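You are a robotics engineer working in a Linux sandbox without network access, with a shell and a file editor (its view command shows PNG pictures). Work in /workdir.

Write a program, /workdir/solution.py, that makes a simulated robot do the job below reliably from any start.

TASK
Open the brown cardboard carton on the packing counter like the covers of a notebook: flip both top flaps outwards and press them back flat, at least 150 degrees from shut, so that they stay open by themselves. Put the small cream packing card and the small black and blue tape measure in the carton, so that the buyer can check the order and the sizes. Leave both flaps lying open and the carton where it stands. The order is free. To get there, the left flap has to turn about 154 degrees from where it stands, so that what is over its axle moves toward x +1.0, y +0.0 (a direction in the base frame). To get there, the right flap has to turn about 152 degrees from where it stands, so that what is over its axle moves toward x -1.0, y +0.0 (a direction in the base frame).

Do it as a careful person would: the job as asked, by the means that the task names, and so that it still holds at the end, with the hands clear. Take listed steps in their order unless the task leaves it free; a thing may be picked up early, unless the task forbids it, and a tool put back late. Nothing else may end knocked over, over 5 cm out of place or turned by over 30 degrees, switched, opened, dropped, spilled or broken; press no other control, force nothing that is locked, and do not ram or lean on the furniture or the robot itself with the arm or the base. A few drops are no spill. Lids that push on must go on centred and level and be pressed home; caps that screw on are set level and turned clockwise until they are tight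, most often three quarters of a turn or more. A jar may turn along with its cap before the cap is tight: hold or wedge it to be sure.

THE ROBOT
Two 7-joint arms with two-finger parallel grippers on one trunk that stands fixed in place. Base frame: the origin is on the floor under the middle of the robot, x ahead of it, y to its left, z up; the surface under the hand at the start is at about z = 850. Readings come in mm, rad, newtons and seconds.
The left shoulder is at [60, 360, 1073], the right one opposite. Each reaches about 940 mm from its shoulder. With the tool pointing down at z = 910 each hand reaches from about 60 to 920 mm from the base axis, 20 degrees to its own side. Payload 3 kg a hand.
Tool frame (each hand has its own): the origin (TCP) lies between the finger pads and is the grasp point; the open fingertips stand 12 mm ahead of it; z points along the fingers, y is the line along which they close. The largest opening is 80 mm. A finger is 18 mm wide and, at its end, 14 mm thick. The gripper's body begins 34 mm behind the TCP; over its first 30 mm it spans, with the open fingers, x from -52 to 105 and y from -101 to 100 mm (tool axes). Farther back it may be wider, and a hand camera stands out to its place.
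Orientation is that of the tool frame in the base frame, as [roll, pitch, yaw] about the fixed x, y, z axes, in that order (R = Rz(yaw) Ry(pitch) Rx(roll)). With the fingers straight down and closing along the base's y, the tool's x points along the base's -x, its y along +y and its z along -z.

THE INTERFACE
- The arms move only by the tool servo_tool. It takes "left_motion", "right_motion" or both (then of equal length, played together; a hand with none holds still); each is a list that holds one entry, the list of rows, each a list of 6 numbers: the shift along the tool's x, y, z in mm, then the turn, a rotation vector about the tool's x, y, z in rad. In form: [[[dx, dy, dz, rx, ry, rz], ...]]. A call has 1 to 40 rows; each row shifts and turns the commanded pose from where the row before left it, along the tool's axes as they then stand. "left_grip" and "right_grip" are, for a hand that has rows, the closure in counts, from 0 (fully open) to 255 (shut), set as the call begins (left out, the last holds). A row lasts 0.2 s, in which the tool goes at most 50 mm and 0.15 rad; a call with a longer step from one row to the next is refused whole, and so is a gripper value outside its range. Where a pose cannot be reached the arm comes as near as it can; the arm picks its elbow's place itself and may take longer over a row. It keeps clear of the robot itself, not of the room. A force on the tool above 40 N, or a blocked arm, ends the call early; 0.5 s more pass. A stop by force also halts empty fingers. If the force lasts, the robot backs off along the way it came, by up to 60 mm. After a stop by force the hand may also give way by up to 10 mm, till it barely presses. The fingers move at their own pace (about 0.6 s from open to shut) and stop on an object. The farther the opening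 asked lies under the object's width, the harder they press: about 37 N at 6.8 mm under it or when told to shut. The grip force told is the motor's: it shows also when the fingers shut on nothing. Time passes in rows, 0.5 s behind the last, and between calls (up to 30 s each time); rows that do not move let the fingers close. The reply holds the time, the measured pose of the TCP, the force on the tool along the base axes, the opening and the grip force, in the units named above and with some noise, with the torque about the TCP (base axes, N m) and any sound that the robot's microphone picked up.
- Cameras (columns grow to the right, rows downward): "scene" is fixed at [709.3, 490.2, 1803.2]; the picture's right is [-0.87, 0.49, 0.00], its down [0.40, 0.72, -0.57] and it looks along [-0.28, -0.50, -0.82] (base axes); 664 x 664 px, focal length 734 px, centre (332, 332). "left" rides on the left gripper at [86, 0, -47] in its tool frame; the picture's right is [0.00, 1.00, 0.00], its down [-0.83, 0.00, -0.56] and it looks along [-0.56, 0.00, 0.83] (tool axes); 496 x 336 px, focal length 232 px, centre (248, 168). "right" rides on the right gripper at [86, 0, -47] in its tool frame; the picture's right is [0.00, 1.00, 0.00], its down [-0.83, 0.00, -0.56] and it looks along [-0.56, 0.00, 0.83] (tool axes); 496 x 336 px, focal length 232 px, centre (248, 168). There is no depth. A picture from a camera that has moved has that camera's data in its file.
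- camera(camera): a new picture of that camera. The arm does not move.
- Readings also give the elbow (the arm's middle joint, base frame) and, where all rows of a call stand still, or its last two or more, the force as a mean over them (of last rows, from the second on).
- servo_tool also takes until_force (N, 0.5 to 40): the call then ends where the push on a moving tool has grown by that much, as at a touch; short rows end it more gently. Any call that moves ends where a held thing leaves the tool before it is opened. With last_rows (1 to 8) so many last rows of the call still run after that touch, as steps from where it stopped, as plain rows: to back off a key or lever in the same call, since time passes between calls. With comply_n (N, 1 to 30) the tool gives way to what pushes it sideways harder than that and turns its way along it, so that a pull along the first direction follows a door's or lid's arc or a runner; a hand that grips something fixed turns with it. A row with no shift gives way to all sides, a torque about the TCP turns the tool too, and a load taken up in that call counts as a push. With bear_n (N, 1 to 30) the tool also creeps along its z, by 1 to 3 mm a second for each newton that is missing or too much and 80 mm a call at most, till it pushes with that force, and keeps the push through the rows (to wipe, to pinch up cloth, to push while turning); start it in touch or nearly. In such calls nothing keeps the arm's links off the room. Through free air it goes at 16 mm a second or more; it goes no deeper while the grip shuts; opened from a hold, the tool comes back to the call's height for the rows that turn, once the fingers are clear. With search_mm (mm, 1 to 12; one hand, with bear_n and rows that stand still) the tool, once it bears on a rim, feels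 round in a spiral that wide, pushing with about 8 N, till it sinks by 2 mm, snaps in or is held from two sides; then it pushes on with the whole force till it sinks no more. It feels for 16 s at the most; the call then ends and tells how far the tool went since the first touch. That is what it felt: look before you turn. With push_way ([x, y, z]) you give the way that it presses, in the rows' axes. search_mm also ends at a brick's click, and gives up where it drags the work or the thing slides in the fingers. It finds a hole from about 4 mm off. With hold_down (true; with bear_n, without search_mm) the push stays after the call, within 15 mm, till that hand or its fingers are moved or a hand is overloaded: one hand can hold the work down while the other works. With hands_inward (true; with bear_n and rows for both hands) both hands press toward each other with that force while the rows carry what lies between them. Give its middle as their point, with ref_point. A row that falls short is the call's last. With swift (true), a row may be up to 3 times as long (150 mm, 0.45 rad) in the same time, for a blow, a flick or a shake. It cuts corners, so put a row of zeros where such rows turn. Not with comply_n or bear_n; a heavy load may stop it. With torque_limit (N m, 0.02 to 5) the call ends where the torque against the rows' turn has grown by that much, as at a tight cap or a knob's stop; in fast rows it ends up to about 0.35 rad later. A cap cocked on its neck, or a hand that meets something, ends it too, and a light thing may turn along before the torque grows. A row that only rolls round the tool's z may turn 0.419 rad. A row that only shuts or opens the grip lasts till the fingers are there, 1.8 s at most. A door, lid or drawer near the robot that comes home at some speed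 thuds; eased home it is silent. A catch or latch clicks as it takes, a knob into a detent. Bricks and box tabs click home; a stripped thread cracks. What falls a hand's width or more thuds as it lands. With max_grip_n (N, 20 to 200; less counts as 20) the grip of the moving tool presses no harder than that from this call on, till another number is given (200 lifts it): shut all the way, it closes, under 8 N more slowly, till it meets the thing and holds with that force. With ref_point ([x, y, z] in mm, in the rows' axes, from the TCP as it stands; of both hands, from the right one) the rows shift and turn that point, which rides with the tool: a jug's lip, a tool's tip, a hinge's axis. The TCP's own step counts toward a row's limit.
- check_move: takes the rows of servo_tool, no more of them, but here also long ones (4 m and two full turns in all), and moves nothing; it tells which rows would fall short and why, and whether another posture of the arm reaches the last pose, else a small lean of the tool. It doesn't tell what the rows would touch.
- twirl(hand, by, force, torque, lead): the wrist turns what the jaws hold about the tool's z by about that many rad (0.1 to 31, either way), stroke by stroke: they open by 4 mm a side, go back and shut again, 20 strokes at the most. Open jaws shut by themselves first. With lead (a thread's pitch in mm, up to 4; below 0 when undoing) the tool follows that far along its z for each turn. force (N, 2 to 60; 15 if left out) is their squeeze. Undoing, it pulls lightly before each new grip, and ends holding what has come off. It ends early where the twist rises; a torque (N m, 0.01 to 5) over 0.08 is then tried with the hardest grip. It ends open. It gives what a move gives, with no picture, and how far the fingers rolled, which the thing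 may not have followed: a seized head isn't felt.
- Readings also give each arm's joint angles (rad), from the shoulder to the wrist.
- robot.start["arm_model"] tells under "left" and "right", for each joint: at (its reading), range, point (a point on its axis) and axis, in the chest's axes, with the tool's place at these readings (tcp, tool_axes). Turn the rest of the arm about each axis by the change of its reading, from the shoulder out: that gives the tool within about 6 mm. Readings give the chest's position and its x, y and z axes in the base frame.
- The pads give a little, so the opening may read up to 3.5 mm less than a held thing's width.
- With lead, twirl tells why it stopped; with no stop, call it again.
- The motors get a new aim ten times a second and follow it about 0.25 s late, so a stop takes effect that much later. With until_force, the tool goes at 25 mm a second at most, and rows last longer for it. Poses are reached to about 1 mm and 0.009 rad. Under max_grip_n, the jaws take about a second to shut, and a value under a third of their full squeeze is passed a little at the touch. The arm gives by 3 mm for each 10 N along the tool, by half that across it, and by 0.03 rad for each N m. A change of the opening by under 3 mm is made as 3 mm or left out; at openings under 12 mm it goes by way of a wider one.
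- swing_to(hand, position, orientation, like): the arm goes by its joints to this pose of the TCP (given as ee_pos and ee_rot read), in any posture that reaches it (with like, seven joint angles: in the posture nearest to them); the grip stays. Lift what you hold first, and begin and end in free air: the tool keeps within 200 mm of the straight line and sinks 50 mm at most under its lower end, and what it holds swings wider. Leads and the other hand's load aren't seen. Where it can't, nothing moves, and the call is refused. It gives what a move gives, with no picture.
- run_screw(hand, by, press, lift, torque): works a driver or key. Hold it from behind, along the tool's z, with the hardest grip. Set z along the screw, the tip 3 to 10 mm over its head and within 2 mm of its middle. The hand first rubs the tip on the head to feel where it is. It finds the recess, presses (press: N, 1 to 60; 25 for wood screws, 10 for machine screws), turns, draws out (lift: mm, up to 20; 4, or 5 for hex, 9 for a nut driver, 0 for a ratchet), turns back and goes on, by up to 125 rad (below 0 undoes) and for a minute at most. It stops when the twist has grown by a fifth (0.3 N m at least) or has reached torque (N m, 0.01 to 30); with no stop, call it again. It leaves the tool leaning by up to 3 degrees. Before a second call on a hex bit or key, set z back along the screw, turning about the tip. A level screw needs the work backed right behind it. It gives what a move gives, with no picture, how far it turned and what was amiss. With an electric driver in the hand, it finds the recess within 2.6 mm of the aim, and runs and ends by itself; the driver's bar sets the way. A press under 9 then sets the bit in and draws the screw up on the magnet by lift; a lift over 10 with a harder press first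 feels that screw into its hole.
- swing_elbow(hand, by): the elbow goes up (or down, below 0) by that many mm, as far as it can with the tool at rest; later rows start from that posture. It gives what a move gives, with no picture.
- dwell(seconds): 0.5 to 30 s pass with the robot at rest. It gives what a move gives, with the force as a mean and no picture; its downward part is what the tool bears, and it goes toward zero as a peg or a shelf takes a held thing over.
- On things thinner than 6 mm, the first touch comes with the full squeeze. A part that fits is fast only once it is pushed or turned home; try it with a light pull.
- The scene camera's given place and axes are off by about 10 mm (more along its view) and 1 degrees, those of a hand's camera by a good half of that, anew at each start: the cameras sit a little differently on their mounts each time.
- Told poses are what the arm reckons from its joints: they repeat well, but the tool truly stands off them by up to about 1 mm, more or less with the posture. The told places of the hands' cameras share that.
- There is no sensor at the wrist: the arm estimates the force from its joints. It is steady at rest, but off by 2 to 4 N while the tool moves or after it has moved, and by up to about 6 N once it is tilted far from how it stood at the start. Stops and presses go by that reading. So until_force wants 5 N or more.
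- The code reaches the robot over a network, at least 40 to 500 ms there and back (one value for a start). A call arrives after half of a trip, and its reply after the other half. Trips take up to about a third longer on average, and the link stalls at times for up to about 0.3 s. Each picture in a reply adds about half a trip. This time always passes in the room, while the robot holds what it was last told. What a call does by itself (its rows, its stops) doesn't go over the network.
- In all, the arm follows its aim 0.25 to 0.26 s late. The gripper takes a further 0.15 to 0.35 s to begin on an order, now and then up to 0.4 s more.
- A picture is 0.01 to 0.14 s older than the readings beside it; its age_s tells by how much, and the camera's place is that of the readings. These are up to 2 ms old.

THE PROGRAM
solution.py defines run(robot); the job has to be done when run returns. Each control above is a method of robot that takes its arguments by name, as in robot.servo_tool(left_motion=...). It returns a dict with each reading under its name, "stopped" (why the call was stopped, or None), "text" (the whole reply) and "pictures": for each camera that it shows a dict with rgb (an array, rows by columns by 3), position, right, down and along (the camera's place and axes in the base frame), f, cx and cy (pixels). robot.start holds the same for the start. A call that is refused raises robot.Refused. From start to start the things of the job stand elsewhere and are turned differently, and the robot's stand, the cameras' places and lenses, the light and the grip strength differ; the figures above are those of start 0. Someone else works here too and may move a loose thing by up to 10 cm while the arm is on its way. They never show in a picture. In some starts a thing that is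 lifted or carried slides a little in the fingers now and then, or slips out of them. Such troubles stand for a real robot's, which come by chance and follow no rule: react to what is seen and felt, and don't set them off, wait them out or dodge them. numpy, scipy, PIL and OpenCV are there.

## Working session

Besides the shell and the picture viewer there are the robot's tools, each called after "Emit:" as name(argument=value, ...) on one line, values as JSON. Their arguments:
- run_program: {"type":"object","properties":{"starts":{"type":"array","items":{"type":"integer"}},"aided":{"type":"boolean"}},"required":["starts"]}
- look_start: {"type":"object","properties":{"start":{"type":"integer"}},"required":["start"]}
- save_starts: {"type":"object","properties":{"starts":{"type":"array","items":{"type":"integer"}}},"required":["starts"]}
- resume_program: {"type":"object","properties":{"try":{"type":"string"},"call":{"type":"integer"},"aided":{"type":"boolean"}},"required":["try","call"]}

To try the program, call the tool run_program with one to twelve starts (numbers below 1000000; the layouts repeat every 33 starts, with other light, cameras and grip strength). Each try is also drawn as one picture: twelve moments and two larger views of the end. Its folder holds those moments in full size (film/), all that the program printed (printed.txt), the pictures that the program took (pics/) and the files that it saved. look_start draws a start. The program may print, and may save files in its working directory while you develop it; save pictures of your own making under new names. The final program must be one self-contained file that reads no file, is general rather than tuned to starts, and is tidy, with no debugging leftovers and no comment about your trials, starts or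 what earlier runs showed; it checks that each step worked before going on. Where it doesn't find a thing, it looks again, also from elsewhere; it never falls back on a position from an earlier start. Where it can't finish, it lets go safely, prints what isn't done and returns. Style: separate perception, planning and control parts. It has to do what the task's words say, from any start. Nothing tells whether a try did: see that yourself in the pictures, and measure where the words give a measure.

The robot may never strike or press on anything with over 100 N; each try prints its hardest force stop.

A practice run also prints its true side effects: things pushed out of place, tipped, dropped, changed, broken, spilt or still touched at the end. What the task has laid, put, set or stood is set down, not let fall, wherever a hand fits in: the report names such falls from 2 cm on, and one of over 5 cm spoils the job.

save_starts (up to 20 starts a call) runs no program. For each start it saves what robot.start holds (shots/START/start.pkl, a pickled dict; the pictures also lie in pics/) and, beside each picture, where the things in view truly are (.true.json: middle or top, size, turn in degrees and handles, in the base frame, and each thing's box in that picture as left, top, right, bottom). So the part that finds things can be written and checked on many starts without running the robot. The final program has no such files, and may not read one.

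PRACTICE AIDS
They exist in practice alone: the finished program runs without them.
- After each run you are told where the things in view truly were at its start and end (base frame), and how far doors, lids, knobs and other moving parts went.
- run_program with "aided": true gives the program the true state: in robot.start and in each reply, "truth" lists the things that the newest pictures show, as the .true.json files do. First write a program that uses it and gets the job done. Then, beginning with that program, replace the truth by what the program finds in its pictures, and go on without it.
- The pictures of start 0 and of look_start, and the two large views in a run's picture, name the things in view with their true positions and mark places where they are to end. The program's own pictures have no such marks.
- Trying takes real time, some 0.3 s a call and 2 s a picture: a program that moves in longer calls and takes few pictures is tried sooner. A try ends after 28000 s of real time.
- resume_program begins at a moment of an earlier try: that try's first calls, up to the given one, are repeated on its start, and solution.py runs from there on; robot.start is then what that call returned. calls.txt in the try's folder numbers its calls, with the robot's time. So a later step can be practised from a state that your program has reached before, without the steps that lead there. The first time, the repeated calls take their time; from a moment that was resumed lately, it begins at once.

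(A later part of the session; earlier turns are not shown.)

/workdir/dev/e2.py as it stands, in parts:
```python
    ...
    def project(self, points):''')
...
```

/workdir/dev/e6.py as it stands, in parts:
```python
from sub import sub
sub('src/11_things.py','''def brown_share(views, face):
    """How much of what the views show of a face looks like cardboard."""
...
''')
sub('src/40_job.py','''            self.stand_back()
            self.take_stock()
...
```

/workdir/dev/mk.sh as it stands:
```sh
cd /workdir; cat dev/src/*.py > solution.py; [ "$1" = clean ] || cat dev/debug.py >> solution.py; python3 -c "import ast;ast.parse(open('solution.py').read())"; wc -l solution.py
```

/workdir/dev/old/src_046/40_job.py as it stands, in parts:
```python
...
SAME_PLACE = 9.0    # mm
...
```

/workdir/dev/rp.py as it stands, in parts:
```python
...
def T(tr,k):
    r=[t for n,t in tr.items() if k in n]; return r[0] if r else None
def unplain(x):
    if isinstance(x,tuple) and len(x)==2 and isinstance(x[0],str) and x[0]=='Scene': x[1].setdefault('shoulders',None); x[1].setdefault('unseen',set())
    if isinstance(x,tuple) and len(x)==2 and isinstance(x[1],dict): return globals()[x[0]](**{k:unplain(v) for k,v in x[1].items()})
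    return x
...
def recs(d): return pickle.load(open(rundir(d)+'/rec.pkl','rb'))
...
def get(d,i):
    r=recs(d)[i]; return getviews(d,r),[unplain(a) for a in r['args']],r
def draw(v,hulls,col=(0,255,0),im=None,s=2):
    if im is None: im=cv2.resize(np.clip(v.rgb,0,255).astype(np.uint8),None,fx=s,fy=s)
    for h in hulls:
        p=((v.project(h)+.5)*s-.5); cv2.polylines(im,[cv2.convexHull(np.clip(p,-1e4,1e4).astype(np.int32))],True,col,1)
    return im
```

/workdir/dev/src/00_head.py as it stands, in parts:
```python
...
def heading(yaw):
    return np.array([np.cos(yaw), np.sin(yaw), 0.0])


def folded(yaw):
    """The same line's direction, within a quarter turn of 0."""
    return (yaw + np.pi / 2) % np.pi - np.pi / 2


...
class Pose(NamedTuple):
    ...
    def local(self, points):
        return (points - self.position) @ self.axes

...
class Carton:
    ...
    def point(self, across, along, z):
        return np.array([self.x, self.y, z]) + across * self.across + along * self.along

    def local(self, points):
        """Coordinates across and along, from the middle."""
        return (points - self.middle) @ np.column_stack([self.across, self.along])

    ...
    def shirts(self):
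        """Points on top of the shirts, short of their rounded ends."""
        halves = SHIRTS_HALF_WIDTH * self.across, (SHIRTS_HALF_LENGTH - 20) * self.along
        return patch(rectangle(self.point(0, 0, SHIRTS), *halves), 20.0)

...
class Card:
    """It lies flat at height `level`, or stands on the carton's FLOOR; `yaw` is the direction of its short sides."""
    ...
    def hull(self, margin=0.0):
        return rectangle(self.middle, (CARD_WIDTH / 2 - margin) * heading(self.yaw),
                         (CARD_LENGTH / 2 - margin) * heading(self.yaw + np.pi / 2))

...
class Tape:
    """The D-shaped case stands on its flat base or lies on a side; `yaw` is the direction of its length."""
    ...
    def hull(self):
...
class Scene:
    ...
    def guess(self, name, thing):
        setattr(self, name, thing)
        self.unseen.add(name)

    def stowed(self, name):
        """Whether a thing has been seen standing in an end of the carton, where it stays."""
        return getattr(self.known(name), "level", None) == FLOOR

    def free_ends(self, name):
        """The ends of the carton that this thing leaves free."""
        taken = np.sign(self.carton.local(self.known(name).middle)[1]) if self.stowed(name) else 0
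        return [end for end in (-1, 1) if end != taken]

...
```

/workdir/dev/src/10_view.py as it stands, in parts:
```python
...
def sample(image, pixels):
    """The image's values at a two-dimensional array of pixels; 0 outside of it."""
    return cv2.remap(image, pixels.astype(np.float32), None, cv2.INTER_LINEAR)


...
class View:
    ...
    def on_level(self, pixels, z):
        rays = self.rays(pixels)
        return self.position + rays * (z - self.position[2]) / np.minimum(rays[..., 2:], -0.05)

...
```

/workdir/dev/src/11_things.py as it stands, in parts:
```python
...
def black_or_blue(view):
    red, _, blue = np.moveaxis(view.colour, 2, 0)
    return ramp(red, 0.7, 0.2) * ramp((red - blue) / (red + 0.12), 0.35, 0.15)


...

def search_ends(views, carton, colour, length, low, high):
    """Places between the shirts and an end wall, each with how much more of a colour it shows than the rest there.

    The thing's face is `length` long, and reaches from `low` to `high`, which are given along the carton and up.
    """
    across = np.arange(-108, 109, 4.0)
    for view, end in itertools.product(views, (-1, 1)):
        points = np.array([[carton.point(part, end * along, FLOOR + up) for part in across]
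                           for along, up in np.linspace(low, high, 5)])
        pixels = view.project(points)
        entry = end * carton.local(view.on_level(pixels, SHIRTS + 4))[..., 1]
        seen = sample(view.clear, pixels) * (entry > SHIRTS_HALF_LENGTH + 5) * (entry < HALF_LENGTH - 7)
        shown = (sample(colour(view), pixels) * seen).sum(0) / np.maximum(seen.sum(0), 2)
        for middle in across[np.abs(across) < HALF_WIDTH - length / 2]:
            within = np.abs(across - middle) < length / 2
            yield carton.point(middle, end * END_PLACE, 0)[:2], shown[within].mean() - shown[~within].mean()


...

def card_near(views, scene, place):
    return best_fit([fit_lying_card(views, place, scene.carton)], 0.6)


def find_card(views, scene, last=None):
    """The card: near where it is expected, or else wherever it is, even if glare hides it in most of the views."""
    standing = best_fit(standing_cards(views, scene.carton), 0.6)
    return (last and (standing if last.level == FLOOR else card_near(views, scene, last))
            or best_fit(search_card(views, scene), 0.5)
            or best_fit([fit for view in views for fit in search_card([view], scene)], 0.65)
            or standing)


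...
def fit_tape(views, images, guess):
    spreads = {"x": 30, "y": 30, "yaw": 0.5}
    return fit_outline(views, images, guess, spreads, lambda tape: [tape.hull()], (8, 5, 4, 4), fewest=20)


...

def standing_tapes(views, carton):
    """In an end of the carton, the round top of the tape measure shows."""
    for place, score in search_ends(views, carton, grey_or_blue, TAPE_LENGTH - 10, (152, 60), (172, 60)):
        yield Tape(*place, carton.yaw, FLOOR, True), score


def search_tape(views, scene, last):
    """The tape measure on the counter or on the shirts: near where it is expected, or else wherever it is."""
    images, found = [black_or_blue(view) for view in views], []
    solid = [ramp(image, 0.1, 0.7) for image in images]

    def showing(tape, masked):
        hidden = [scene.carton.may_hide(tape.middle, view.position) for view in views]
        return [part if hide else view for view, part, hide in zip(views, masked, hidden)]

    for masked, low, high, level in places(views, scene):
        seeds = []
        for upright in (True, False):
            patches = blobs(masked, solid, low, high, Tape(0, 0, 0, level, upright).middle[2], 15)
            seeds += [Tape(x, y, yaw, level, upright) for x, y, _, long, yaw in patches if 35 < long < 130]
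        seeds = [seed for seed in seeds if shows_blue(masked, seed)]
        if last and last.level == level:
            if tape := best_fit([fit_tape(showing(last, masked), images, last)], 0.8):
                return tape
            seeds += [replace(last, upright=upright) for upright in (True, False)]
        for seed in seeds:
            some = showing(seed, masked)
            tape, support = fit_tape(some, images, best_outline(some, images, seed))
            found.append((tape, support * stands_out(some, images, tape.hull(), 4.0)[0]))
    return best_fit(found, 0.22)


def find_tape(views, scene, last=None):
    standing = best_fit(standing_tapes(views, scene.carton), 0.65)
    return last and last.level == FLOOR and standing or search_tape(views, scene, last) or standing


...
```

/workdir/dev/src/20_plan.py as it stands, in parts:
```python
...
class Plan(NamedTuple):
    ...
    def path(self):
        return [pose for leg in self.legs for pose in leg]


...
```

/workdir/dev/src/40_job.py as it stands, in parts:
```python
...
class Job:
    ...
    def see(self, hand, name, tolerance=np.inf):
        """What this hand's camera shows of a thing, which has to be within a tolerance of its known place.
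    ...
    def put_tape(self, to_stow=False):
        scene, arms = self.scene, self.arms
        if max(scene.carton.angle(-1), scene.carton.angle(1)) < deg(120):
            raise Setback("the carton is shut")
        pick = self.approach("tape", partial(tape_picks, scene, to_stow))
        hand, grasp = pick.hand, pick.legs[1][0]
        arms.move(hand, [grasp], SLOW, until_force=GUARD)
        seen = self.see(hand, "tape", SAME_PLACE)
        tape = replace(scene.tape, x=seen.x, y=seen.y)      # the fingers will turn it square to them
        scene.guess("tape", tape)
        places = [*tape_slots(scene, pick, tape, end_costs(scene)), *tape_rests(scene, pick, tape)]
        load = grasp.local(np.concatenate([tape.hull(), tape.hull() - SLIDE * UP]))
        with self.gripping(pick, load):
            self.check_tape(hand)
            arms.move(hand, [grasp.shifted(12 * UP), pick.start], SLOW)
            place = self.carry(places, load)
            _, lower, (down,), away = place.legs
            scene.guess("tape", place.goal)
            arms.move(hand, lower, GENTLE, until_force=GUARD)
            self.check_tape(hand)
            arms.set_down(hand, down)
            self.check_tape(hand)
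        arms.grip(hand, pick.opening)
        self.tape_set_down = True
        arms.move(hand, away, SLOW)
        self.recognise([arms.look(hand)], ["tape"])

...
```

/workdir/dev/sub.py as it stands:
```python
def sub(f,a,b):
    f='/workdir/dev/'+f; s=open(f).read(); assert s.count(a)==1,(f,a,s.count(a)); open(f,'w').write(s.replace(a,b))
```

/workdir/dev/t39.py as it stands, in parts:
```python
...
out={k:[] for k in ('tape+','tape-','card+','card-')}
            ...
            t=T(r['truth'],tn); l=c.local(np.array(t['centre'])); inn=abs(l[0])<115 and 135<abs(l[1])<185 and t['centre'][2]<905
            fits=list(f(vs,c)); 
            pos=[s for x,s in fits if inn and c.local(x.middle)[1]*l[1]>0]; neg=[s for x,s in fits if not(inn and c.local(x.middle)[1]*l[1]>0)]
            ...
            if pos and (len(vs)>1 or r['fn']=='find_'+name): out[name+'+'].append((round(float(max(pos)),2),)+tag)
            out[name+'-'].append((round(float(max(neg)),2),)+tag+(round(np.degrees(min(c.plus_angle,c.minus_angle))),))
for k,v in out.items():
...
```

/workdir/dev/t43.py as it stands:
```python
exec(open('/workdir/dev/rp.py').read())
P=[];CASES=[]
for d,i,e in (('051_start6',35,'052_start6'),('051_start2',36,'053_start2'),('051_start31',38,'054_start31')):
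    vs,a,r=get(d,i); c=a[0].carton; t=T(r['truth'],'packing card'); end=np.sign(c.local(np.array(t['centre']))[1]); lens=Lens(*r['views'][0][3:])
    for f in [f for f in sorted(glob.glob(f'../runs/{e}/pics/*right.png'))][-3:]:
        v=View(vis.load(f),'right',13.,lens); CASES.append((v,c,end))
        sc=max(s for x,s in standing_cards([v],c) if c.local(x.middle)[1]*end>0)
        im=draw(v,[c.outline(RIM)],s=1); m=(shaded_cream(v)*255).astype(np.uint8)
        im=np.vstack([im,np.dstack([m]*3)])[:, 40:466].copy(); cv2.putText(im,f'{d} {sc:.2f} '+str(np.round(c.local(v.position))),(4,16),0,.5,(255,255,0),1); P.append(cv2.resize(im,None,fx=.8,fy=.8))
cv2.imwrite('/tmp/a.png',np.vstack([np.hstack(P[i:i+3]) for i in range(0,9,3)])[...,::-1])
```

View /tmp/a.png

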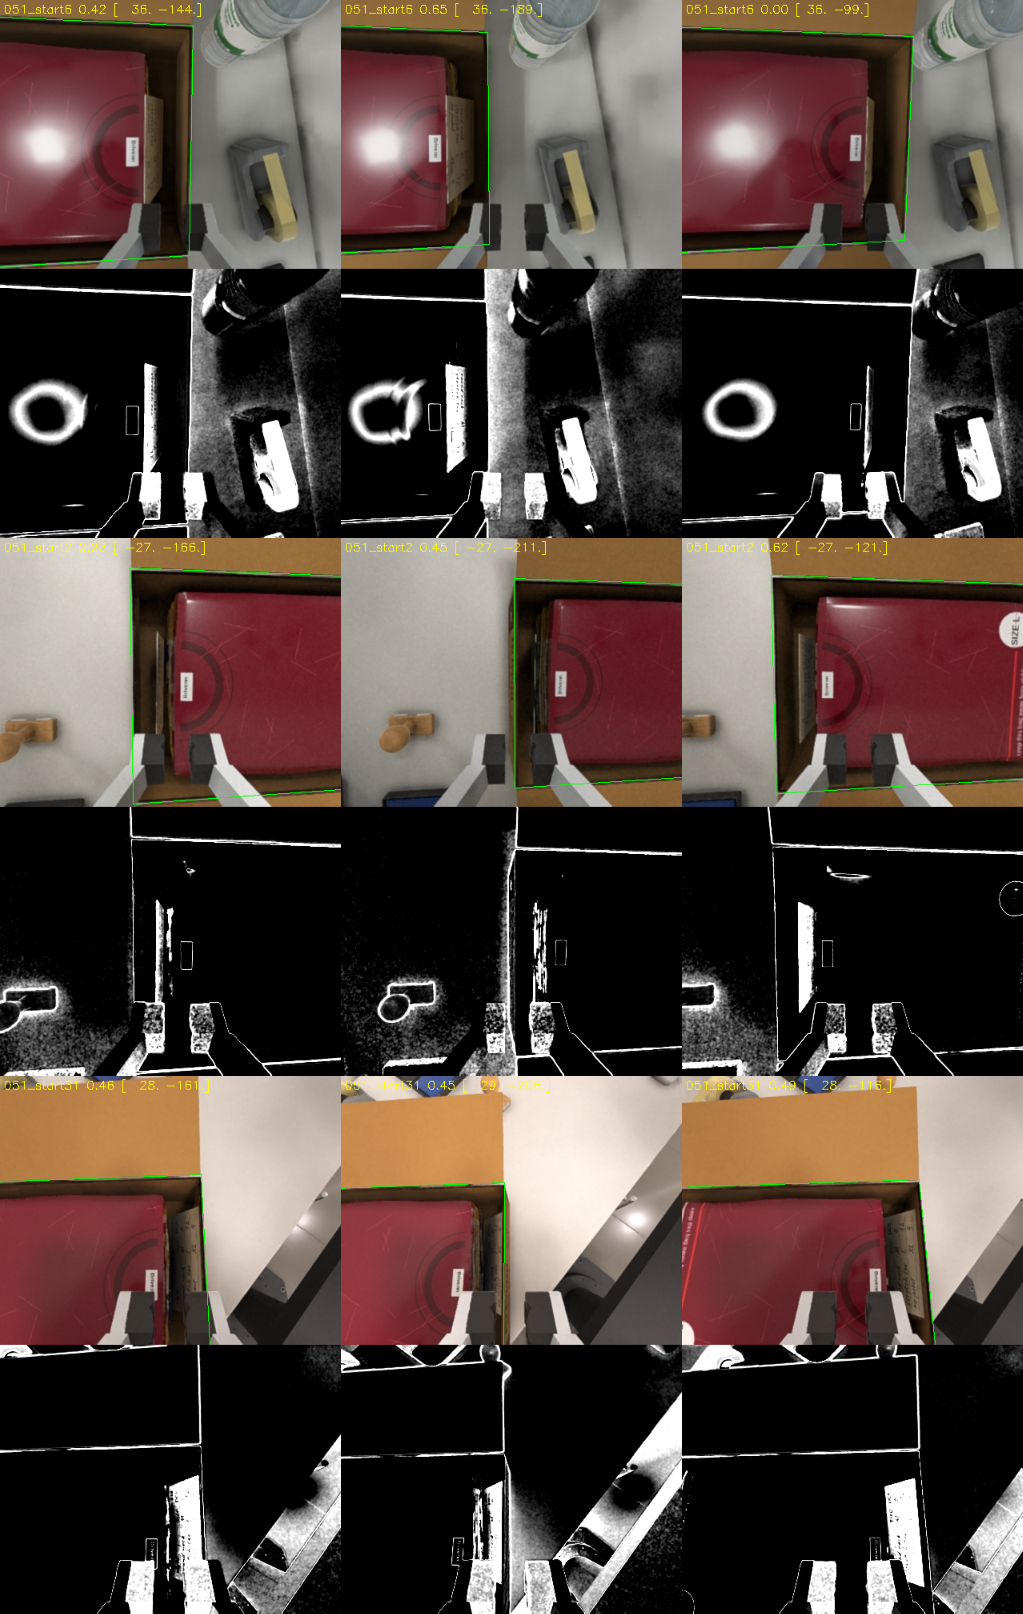

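```bash
cd /workdir/dev && cat > e1.py <<'EOF'
from sub import sub
s=open('src/11_things.py').read()
a=s.index('def search_ends('); b=s.index('def card_near(')
s=s[:a]+'''def search_ends(views, carton, ends, colour, length, faces):
    """Places between the shirts and an end wall, each with how much more of a colour it shows than the rest there.

    A face is `length` long, and reaches from its low edge to its high one, which are given along the carton and up.
    """
    across = np.arange(-108, 109, 4.0)
    for view in views:
        image = colour(view)
        for end, face in itertools.product(ends, faces):
            points = np.array([[carton.point(part, end * along, FLOOR + up) for part in across]
                               for along, up in np.linspace(*face, 5)])
            pixels = view.project(points)
            entry = end * carton.local(view.on_level(pixels, SHIRTS + 4))[..., 1]
            seen = sample(view.clear, pixels) * (entry > SHIRTS_HALF_LENGTH + 2) * (entry < HALF_LENGTH - 7)
            shown = sample(image, pixels) * seen
            for middle in across[np.abs(across) < HALF_WIDTH - length / 2]:
                within = np.abs(across - middle) < length / 2
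                score = shown[:, within].sum() / max(seen[:, within].sum(), 2.2 * within.sum())
                score -= (shown[:, ~within].sum() + 1) / (seen[:, ~within].sum() + 2)
                yield carton.point(middle, end * END_PLACE, 0)[:2], score


def standing_cards(views, scene):
    """In an end of the carton, the card leans on the wall, stands upright, or leans on the shirts."""
    faces = [((160, 28), (174, 58)), ((155, 35), (159, 70)), ((150, 35), (141, 65))]
    for place, score in search_ends(views, scene.carton, scene.free_ends("tape"), shaded_cream, CARD_LENGTH, faces):
        yield Card(*place, scene.carton.yaw + np.pi / 2, FLOOR), score


'''+s[b:]
a=s.index('def standing_tapes('); b=s.index('def search_tape(')
s=s[:a]+'''def standing_tapes(views, scene):
    """In an end of the carton, the round top of the tape measure shows."""
    ends, top = scene.free_ends("card"), ((152, 60), (172, 60))
    for place, score in search_ends(views, scene.carton, ends, grey_or_blue, TAPE_LENGTH - 10, [top]):
        yield Tape(*place, scene.carton.yaw, FLOOR, True), score


'''+s[b:]
s=s.replace('standing_cards(views, scene.carton)','standing_cards(views, scene)').replace('standing_tapes(views, scene.carton)','standing_tapes(views, scene)')
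open('src/11_things.py','w').write(s)
sub('t39.py','fits=list(f(vs,c));','fits=list(f(vs,a[0]));')
sub('t39.py',"c=a[0].carton\n","c=a[0].carton\n")
sub('t39.py',"out[name+'-'].append((round(float(max(neg)),2),)","if neg and not a[0].stowed(name): out[name+'-'].append((round(float(max(neg)),2),)")
sub('t43.py','standing_cards([v],c)','standing_cards([v],a[0])')
sub('t43.py',"        im=draw(","        print(d,round(sc,2)); im=draw(")
EOF
python3 e1.py; (python3 t39.py 051 > /tmp/o1 &  python3 t39.py 049 048 047 > /tmp/o2; wait); cat /tmp/o1 /tmp/o2; python3 t43.py
```

```text
tape+ close [(0.85, '051_12', 23, 1), (0.87, '051_31', 23, 1), (0.89, '051_8', 16, 1), (0.9, '051_6', 23, 1), (0.92, '051_9', 16, 1), (0.93, '051_7', 23, 1), (0.94, '051_17', 23, 1), (0.95, '051_2', 24, 1), (0.95, '051_5', 16, 1), (0.96, '051_3', 23, 1), (0.96, '051_4', 23, 1), (0.97, '051_10', 23, 1)] 
   far [0.82, 0.82, 0.84, 0.85, 0.89, 0.89, 0.89, 0.9, 0.91, 0.91, 0.91, 0.91, 0.91, 0.91, 0.92, 0.92, 0.92, 0.92, 0.93, 0.93, 0.93, 0.94, 0.94, 0.95, 0.95, 0.96, 0.96, 0.96, 0.96, 0.96, 0.96, 0.96, 0.97, 0.97, 0.97, 0.97, 0.97]
tape- 88 [(0.22, '051_31', 18, 2, 166), (0.12, '051_5', 6, 2, 1), (0.11, '051_5', 11, 2, 165), (0.09, '051_12', 22, 1, 166), (0.05, '051_12', 21, 1, 166), (0.04, '051_8', 11, 2, 164), (0.04, '051_7', 18, 2, 165), (0.04, '051_4', 22, 1, 165)]
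card+ close [(0.68, '051_6', 35, 1), (0.84, '051_2', 36, 1), (0.88, '051_9', 28, 1), (0.93, '051_31', 38, 1), (0.94, '051_12', 38, 1), (0.95, '051_8', 28, 1), (0.96, '051_17', 35, 1), (0.96, '051_4', 35, 1), (0.96, '051_5', 36, 1), (0.97, '051_7', 35, 1), (0.98, '051_3', 35, 1), (0.99, '051_10', 35, 1)] 
   far [-0.01, -0.01, -0.01, -0.01, -0.01, -0.01, -0.01, -0.01, -0.01, -0.01, -0.01, -0.01, -0.01, -0.01, -0.01, 0.0, -0.0, -0.0, 0.01, 0.02, 0.21, 0.91, 0.92, 0.94]
card- 208 [(0.26, '051_12', 22, 1, 166), (0.1, '051_7', 2, 12, 10), (0.1, '051_31', 6, 2, 1), (0.09, '051_8', 2, 12, 10), (0.09, '051_31', 2, 12, 11), (0.08, '051_31', 13, 2, 1), (0.08, '051_2', 2, 12, 10), (0.07, '051_17', 2, 12, 11)]
tape+ close [(0.81, '049_12', 35, 1), (0.81, '049_30', 23, 1), (0.88, '048_25', 16, 1), (0.9, '049_6', 23, 1), (0.92, '049_15', 23, 1), (0.92, '049_17', 29, 1), (0.96, '048_0', 16, 1), (0.96, '049_1', 23, 1), (0.96, '049_29', 23, 1)] 
   far [0.78, 0.82, 0.82, 0.82, 0.84, 0.84, 0.84, 0.87, 0.88, 0.88, 0.89, 0.89, 0.89, 0.89, 0.9, 0.9, 0.9, 0.9, 0.9, 0.9, 0.9, 0.91, 0.91, 0.91, 0.91, 0.91, 0.91, 0.92, 0.92, 0.92, 0.92, 0.92, 0.92, 0.92, 0.92, 0.92, 0.92, 0.92, 0.93, 0.93, 0.93, 0.93, 0.93, 0.93, 0.93, 0.93, 0.93, 0.93, 0.93, 0.94, 0.94, 0.94, 0.95, 0.95, 0.95, 0.95, 0.96, 0.96, 0.96, 0.96]
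tape- 233 [(0.79, '049_29', 18, 2, 164), (0.73, '049_29', 13, 2, 1), (0.71, '049_15', 21, 1, 165), (0.71, '047_10', 37, 2, 159), (0.68, '047_10', 54, 2, 159), (0.67, '047_19', 17, 2, 166), (0.58, '047_19', 31, 2, 166), (0.44, '047_13', 24, 2, 164)]
card+ close [(0.85, '048_25', 36, 1), (0.94, '047_13', 36, 1), (0.94, '049_29', 36, 1), (0.95, '047_19', 29, 1), (0.97, '049_30', 36, 1), (0.99, '047_10', 52, 1), (0.99, '048_0', 30, 1), (0.99, '049_1', 36, 1), (0.99, '049_15', 36, 1)] 
   far [-0.02, -0.01, -0.01, -0.01, -0.01, -0.01, -0.01, -0.01, -0.01, -0.01, -0.01, -0.01, -0.01, -0.01, -0.01, -0.01, -0.01, -0.01, -0.01, -0.01, 0.52, 0.53, 0.64, 0.68]
card- 376 [(0.61, '049_15', 21, 1, 165), (0.25, '049_31', 12, 2, 1), (0.19, '049_17', 51, 9, 167), (0.19, '049_17', 45, 9, 167), (0.16, '049_31', 40, 2, 165), (0.15, '049_31', 20, 2, 0), (0.15, '049_12', 58, 9, 166), (0.14, '049_17', 57, 9, 167)]
051_start6 0.7
051_start6 0.88
051_start6 0.1
051_start2 0.84
051_start2 0.47
051_start2 0.97
051_start31 0.92
051_start31 0.89
051_start31 0.94
```

```bash
cd /workdir/dev && sed -i 's/best_fit(standing_cards(views, scene), 0.6)/best_fit(standing_cards(views, scene), 0.5)/' src/11_things.py && cat > t44.py <<'EOF'
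exec(open('/workdir/dev/rp.py').read())
P=[]
for d in [os.path.basename(d) for p in sys.argv[1:] for d in sorted(glob.glob(f'../runs/{p}*')) if os.path.exists(d+'/rec.pkl')]:
    R=recs(d)
    for i,r in enumerate(R):
        if r['fn']!='find_tape' or len(r['views'])!=1 or r['views'][0][2]<75: continue
        vs,a,_=get(d,i); v=vs[0]; last=a[1]
        if last.level==FLOOR or not last.upright or v.position[2]-last.level>150: continue
        t=T(r['truth'],'tape measure'); n=heading(deg(t['yaw']+90))
        e=lambda x:'%5.1f'%((x.middle-t['centre'])@n) if x else ' none'
        im=[black_or_blue(v)]; f,s=fit_tape([v],im,last)
        print(d,i,'level',last.level,'wait',e(last),'dyaw %3.0f'%np.degrees(folded(last.yaw-deg(t['yaw']))),'close',e(unplain(r['res'])),'fit',e(f),'%.2f'%s,'dyaw %3.0f'%np.degrees(folded(f.yaw-deg(t['yaw']))))
        if s<0.8: P.append(draw(v,[f.hull()],(255,0,0),draw(v,[last.hull()],s=1),s=1))
while len(P)%2: P.append(0*P[0])
if P: cv2.imwrite('/tmp/a.png',np.vstack([np.hstack(P[i:i+2]) for i in range(0,len(P),2)])[...,::-1])
EOF
python3 t44.py 048 049 051
```

```text
048_start0 15 level 850.0 wait   1.7 dyaw  -0 close   1.1 fit   1.1 1.00 dyaw  -0
048_start1 10 level 850.0 wait   0.3 dyaw  -0 close   0.3 fit   0.3 1.00 dyaw  -0
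048_start12 10 level 850.0 wait   3.0 dyaw  -5 close  none fit   0.4 0.52 dyaw -11
048_start12 19 level 850.0 wait   0.2 dyaw  -1 close   0.1 fit   0.1 1.00 dyaw  -0
048_start25 15 level 850.0 wait  -0.9 dyaw   3 close   0.2 fit   0.2 0.95 dyaw   0
049_start1 10 level 850.0 wait  -0.2 dyaw  -1 close   0.0 fit   0.0 1.00 dyaw  -0
049_start1 22 level 929.0 wait   0.4 dyaw  -0 close   1.1 fit   1.1 1.00 dyaw   0
049_start12 10 level 850.0 wait   3.0 dyaw  -5 close   5.0 fit   0.2 0.57 dyaw  -3
049_start12 16 level 850.0 wait   0.5 dyaw  -1 close   0.6 fit   0.6 1.00 dyaw   0
049_start12 28 level 929.0 wait   0.0 dyaw   1 close  18.9 fit   0.9 1.00 dyaw  -0
049_start12 34 level 929.0 wait  -1.9 dyaw  -0 close  none fit  -1.2 1.00 dyaw  -0
049_start15 22 level 929.0 wait   0.2 dyaw   0 close   1.0 fit   1.0 1.00 dyaw  -0
049_start17 10 level 850.0 wait  -1.2 dyaw   2 close  -0.6 fit  -0.6 0.81 dyaw   0
049_start17 22 level 929.0 wait   1.7 dyaw   1 close  20.9 fit   3.0 1.00 dyaw   1
049_start17 28 level 929.0 wait   2.5 dyaw  -2 close  20.7 fit   2.6 1.00 dyaw   1
049_start29 22 level 929.0 wait   1.5 dyaw  -1 close   0.1 fit   0.1 0.92 dyaw   0
049_start30 22 level 850.0 wait  -1.0 dyaw   2 close  -0.2 fit  -0.2 1.00 dyaw   0
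049_start6 22 level 929.0 wait   2.0 dyaw   1 close   2.0 fit   2.0 0.93 dyaw   0
051_start10 22 level 850.0 wait   0.7 dyaw  -0 close   0.2 fit   0.2 1.00 dyaw   0
051_start12 10 level 850.0 wait   3.1 dyaw  -5 close  10.0 fit   0.2 0.57 dyaw  -9
051_start12 22 level 929.0 wait   0.2 dyaw  -1 close   0.4 fit   0.4 1.00 dyaw  -0
051_start17 10 level 850.0 wait  -1.2 dyaw   3 close  -0.5 fit  -0.5 0.80 dyaw   0
051_start17 22 level 929.0 wait   1.4 dyaw   1 close   2.6 fit   2.6 1.00 dyaw   1
051_start2 11 level 850.0 wait   0.1 dyaw   0 close  none fit   0.1 0.00 dyaw   0
051_start2 23 level 850.0 wait   0.6 dyaw  -2 close  none fit   0.6 0.00 dyaw  -2
051_start3 22 level 850.0 wait  -0.7 dyaw   0 close  -0.8 fit  -0.8 1.00 dyaw   1
051_start31 9 level 850.0 wait   1.3 dyaw  -2 close   2.1 fit   2.1 0.98 dyaw  -0
051_start31 10 level 850.0 wait   2.1 dyaw  -0 close   1.3 fit   1.3 0.86 dyaw  -0
051_start31 11 level 929.0 wait  -1.1 dyaw   0 close   1.8 fit   1.8 0.93 dyaw   1
051_start31 22 level 929.0 wait  -0.5 dyaw   1 close  -0.4 fit  -0.4 1.00 dyaw   1
051_start4 22 level 929.0 wait   0.8 dyaw  -2 close   0.8 fit   0.8 1.00 dyaw  -2
051_start5 15 level 850.0 wait   0.3 dyaw   0 close   0.6 fit   0.6 1.00 dyaw   0
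051_start6 22 level 929.0 wait   1.9 dyaw   2 close   2.5 fit   2.5 0.80 dyaw   0
051_start7 22 level 850.0 wait   0.1 dyaw   0 close   1.7 fit   1.7 0.96 dyaw  -6
051_start8 15 level 850.0 wait  -0.3 dyaw   1 close   0.1 fit   0.1 1.00 dyaw   0
051_start9 15 level 850.0 wait   0.5 dyaw  -0 close   0.0 fit   0.0 1.00 dyaw   0
```

View /tmp/a.png

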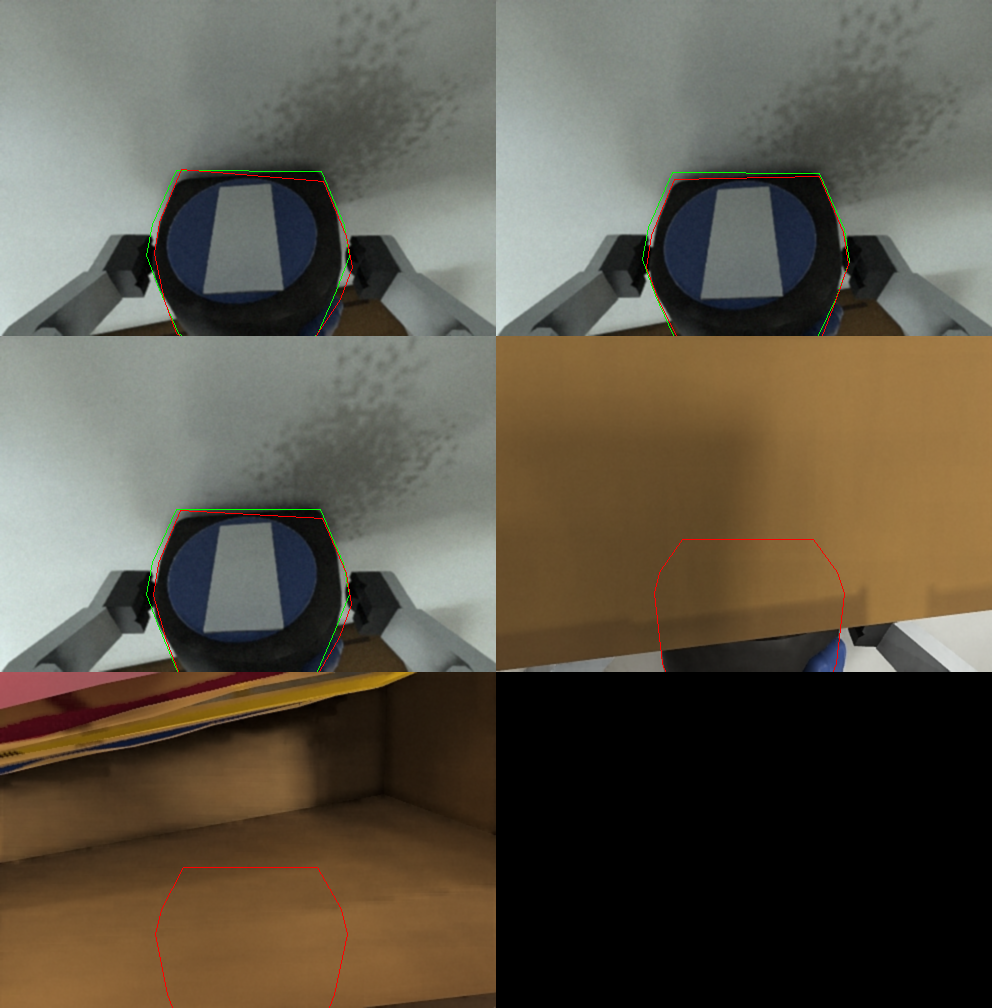

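```bash
cd /workdir/dev && cat > e1.py <<'EOF'
from sub import sub
sub('src/40_job.py','''        seen = self.see(hand, "tape", SAME_PLACE)
        tape = replace(scene.tape, x=seen.x, y=seen.y)      # the fingers will turn it square to them
        scene.guess("tape", tape)
''','''        self.see(hand, "tape", SAME_PLACE)
        tape = scene.tape
        scene.guess("tape", tape)
''')
EOF
python3 e1.py; sh mk.sh
```

```text
2038 solution.py
```

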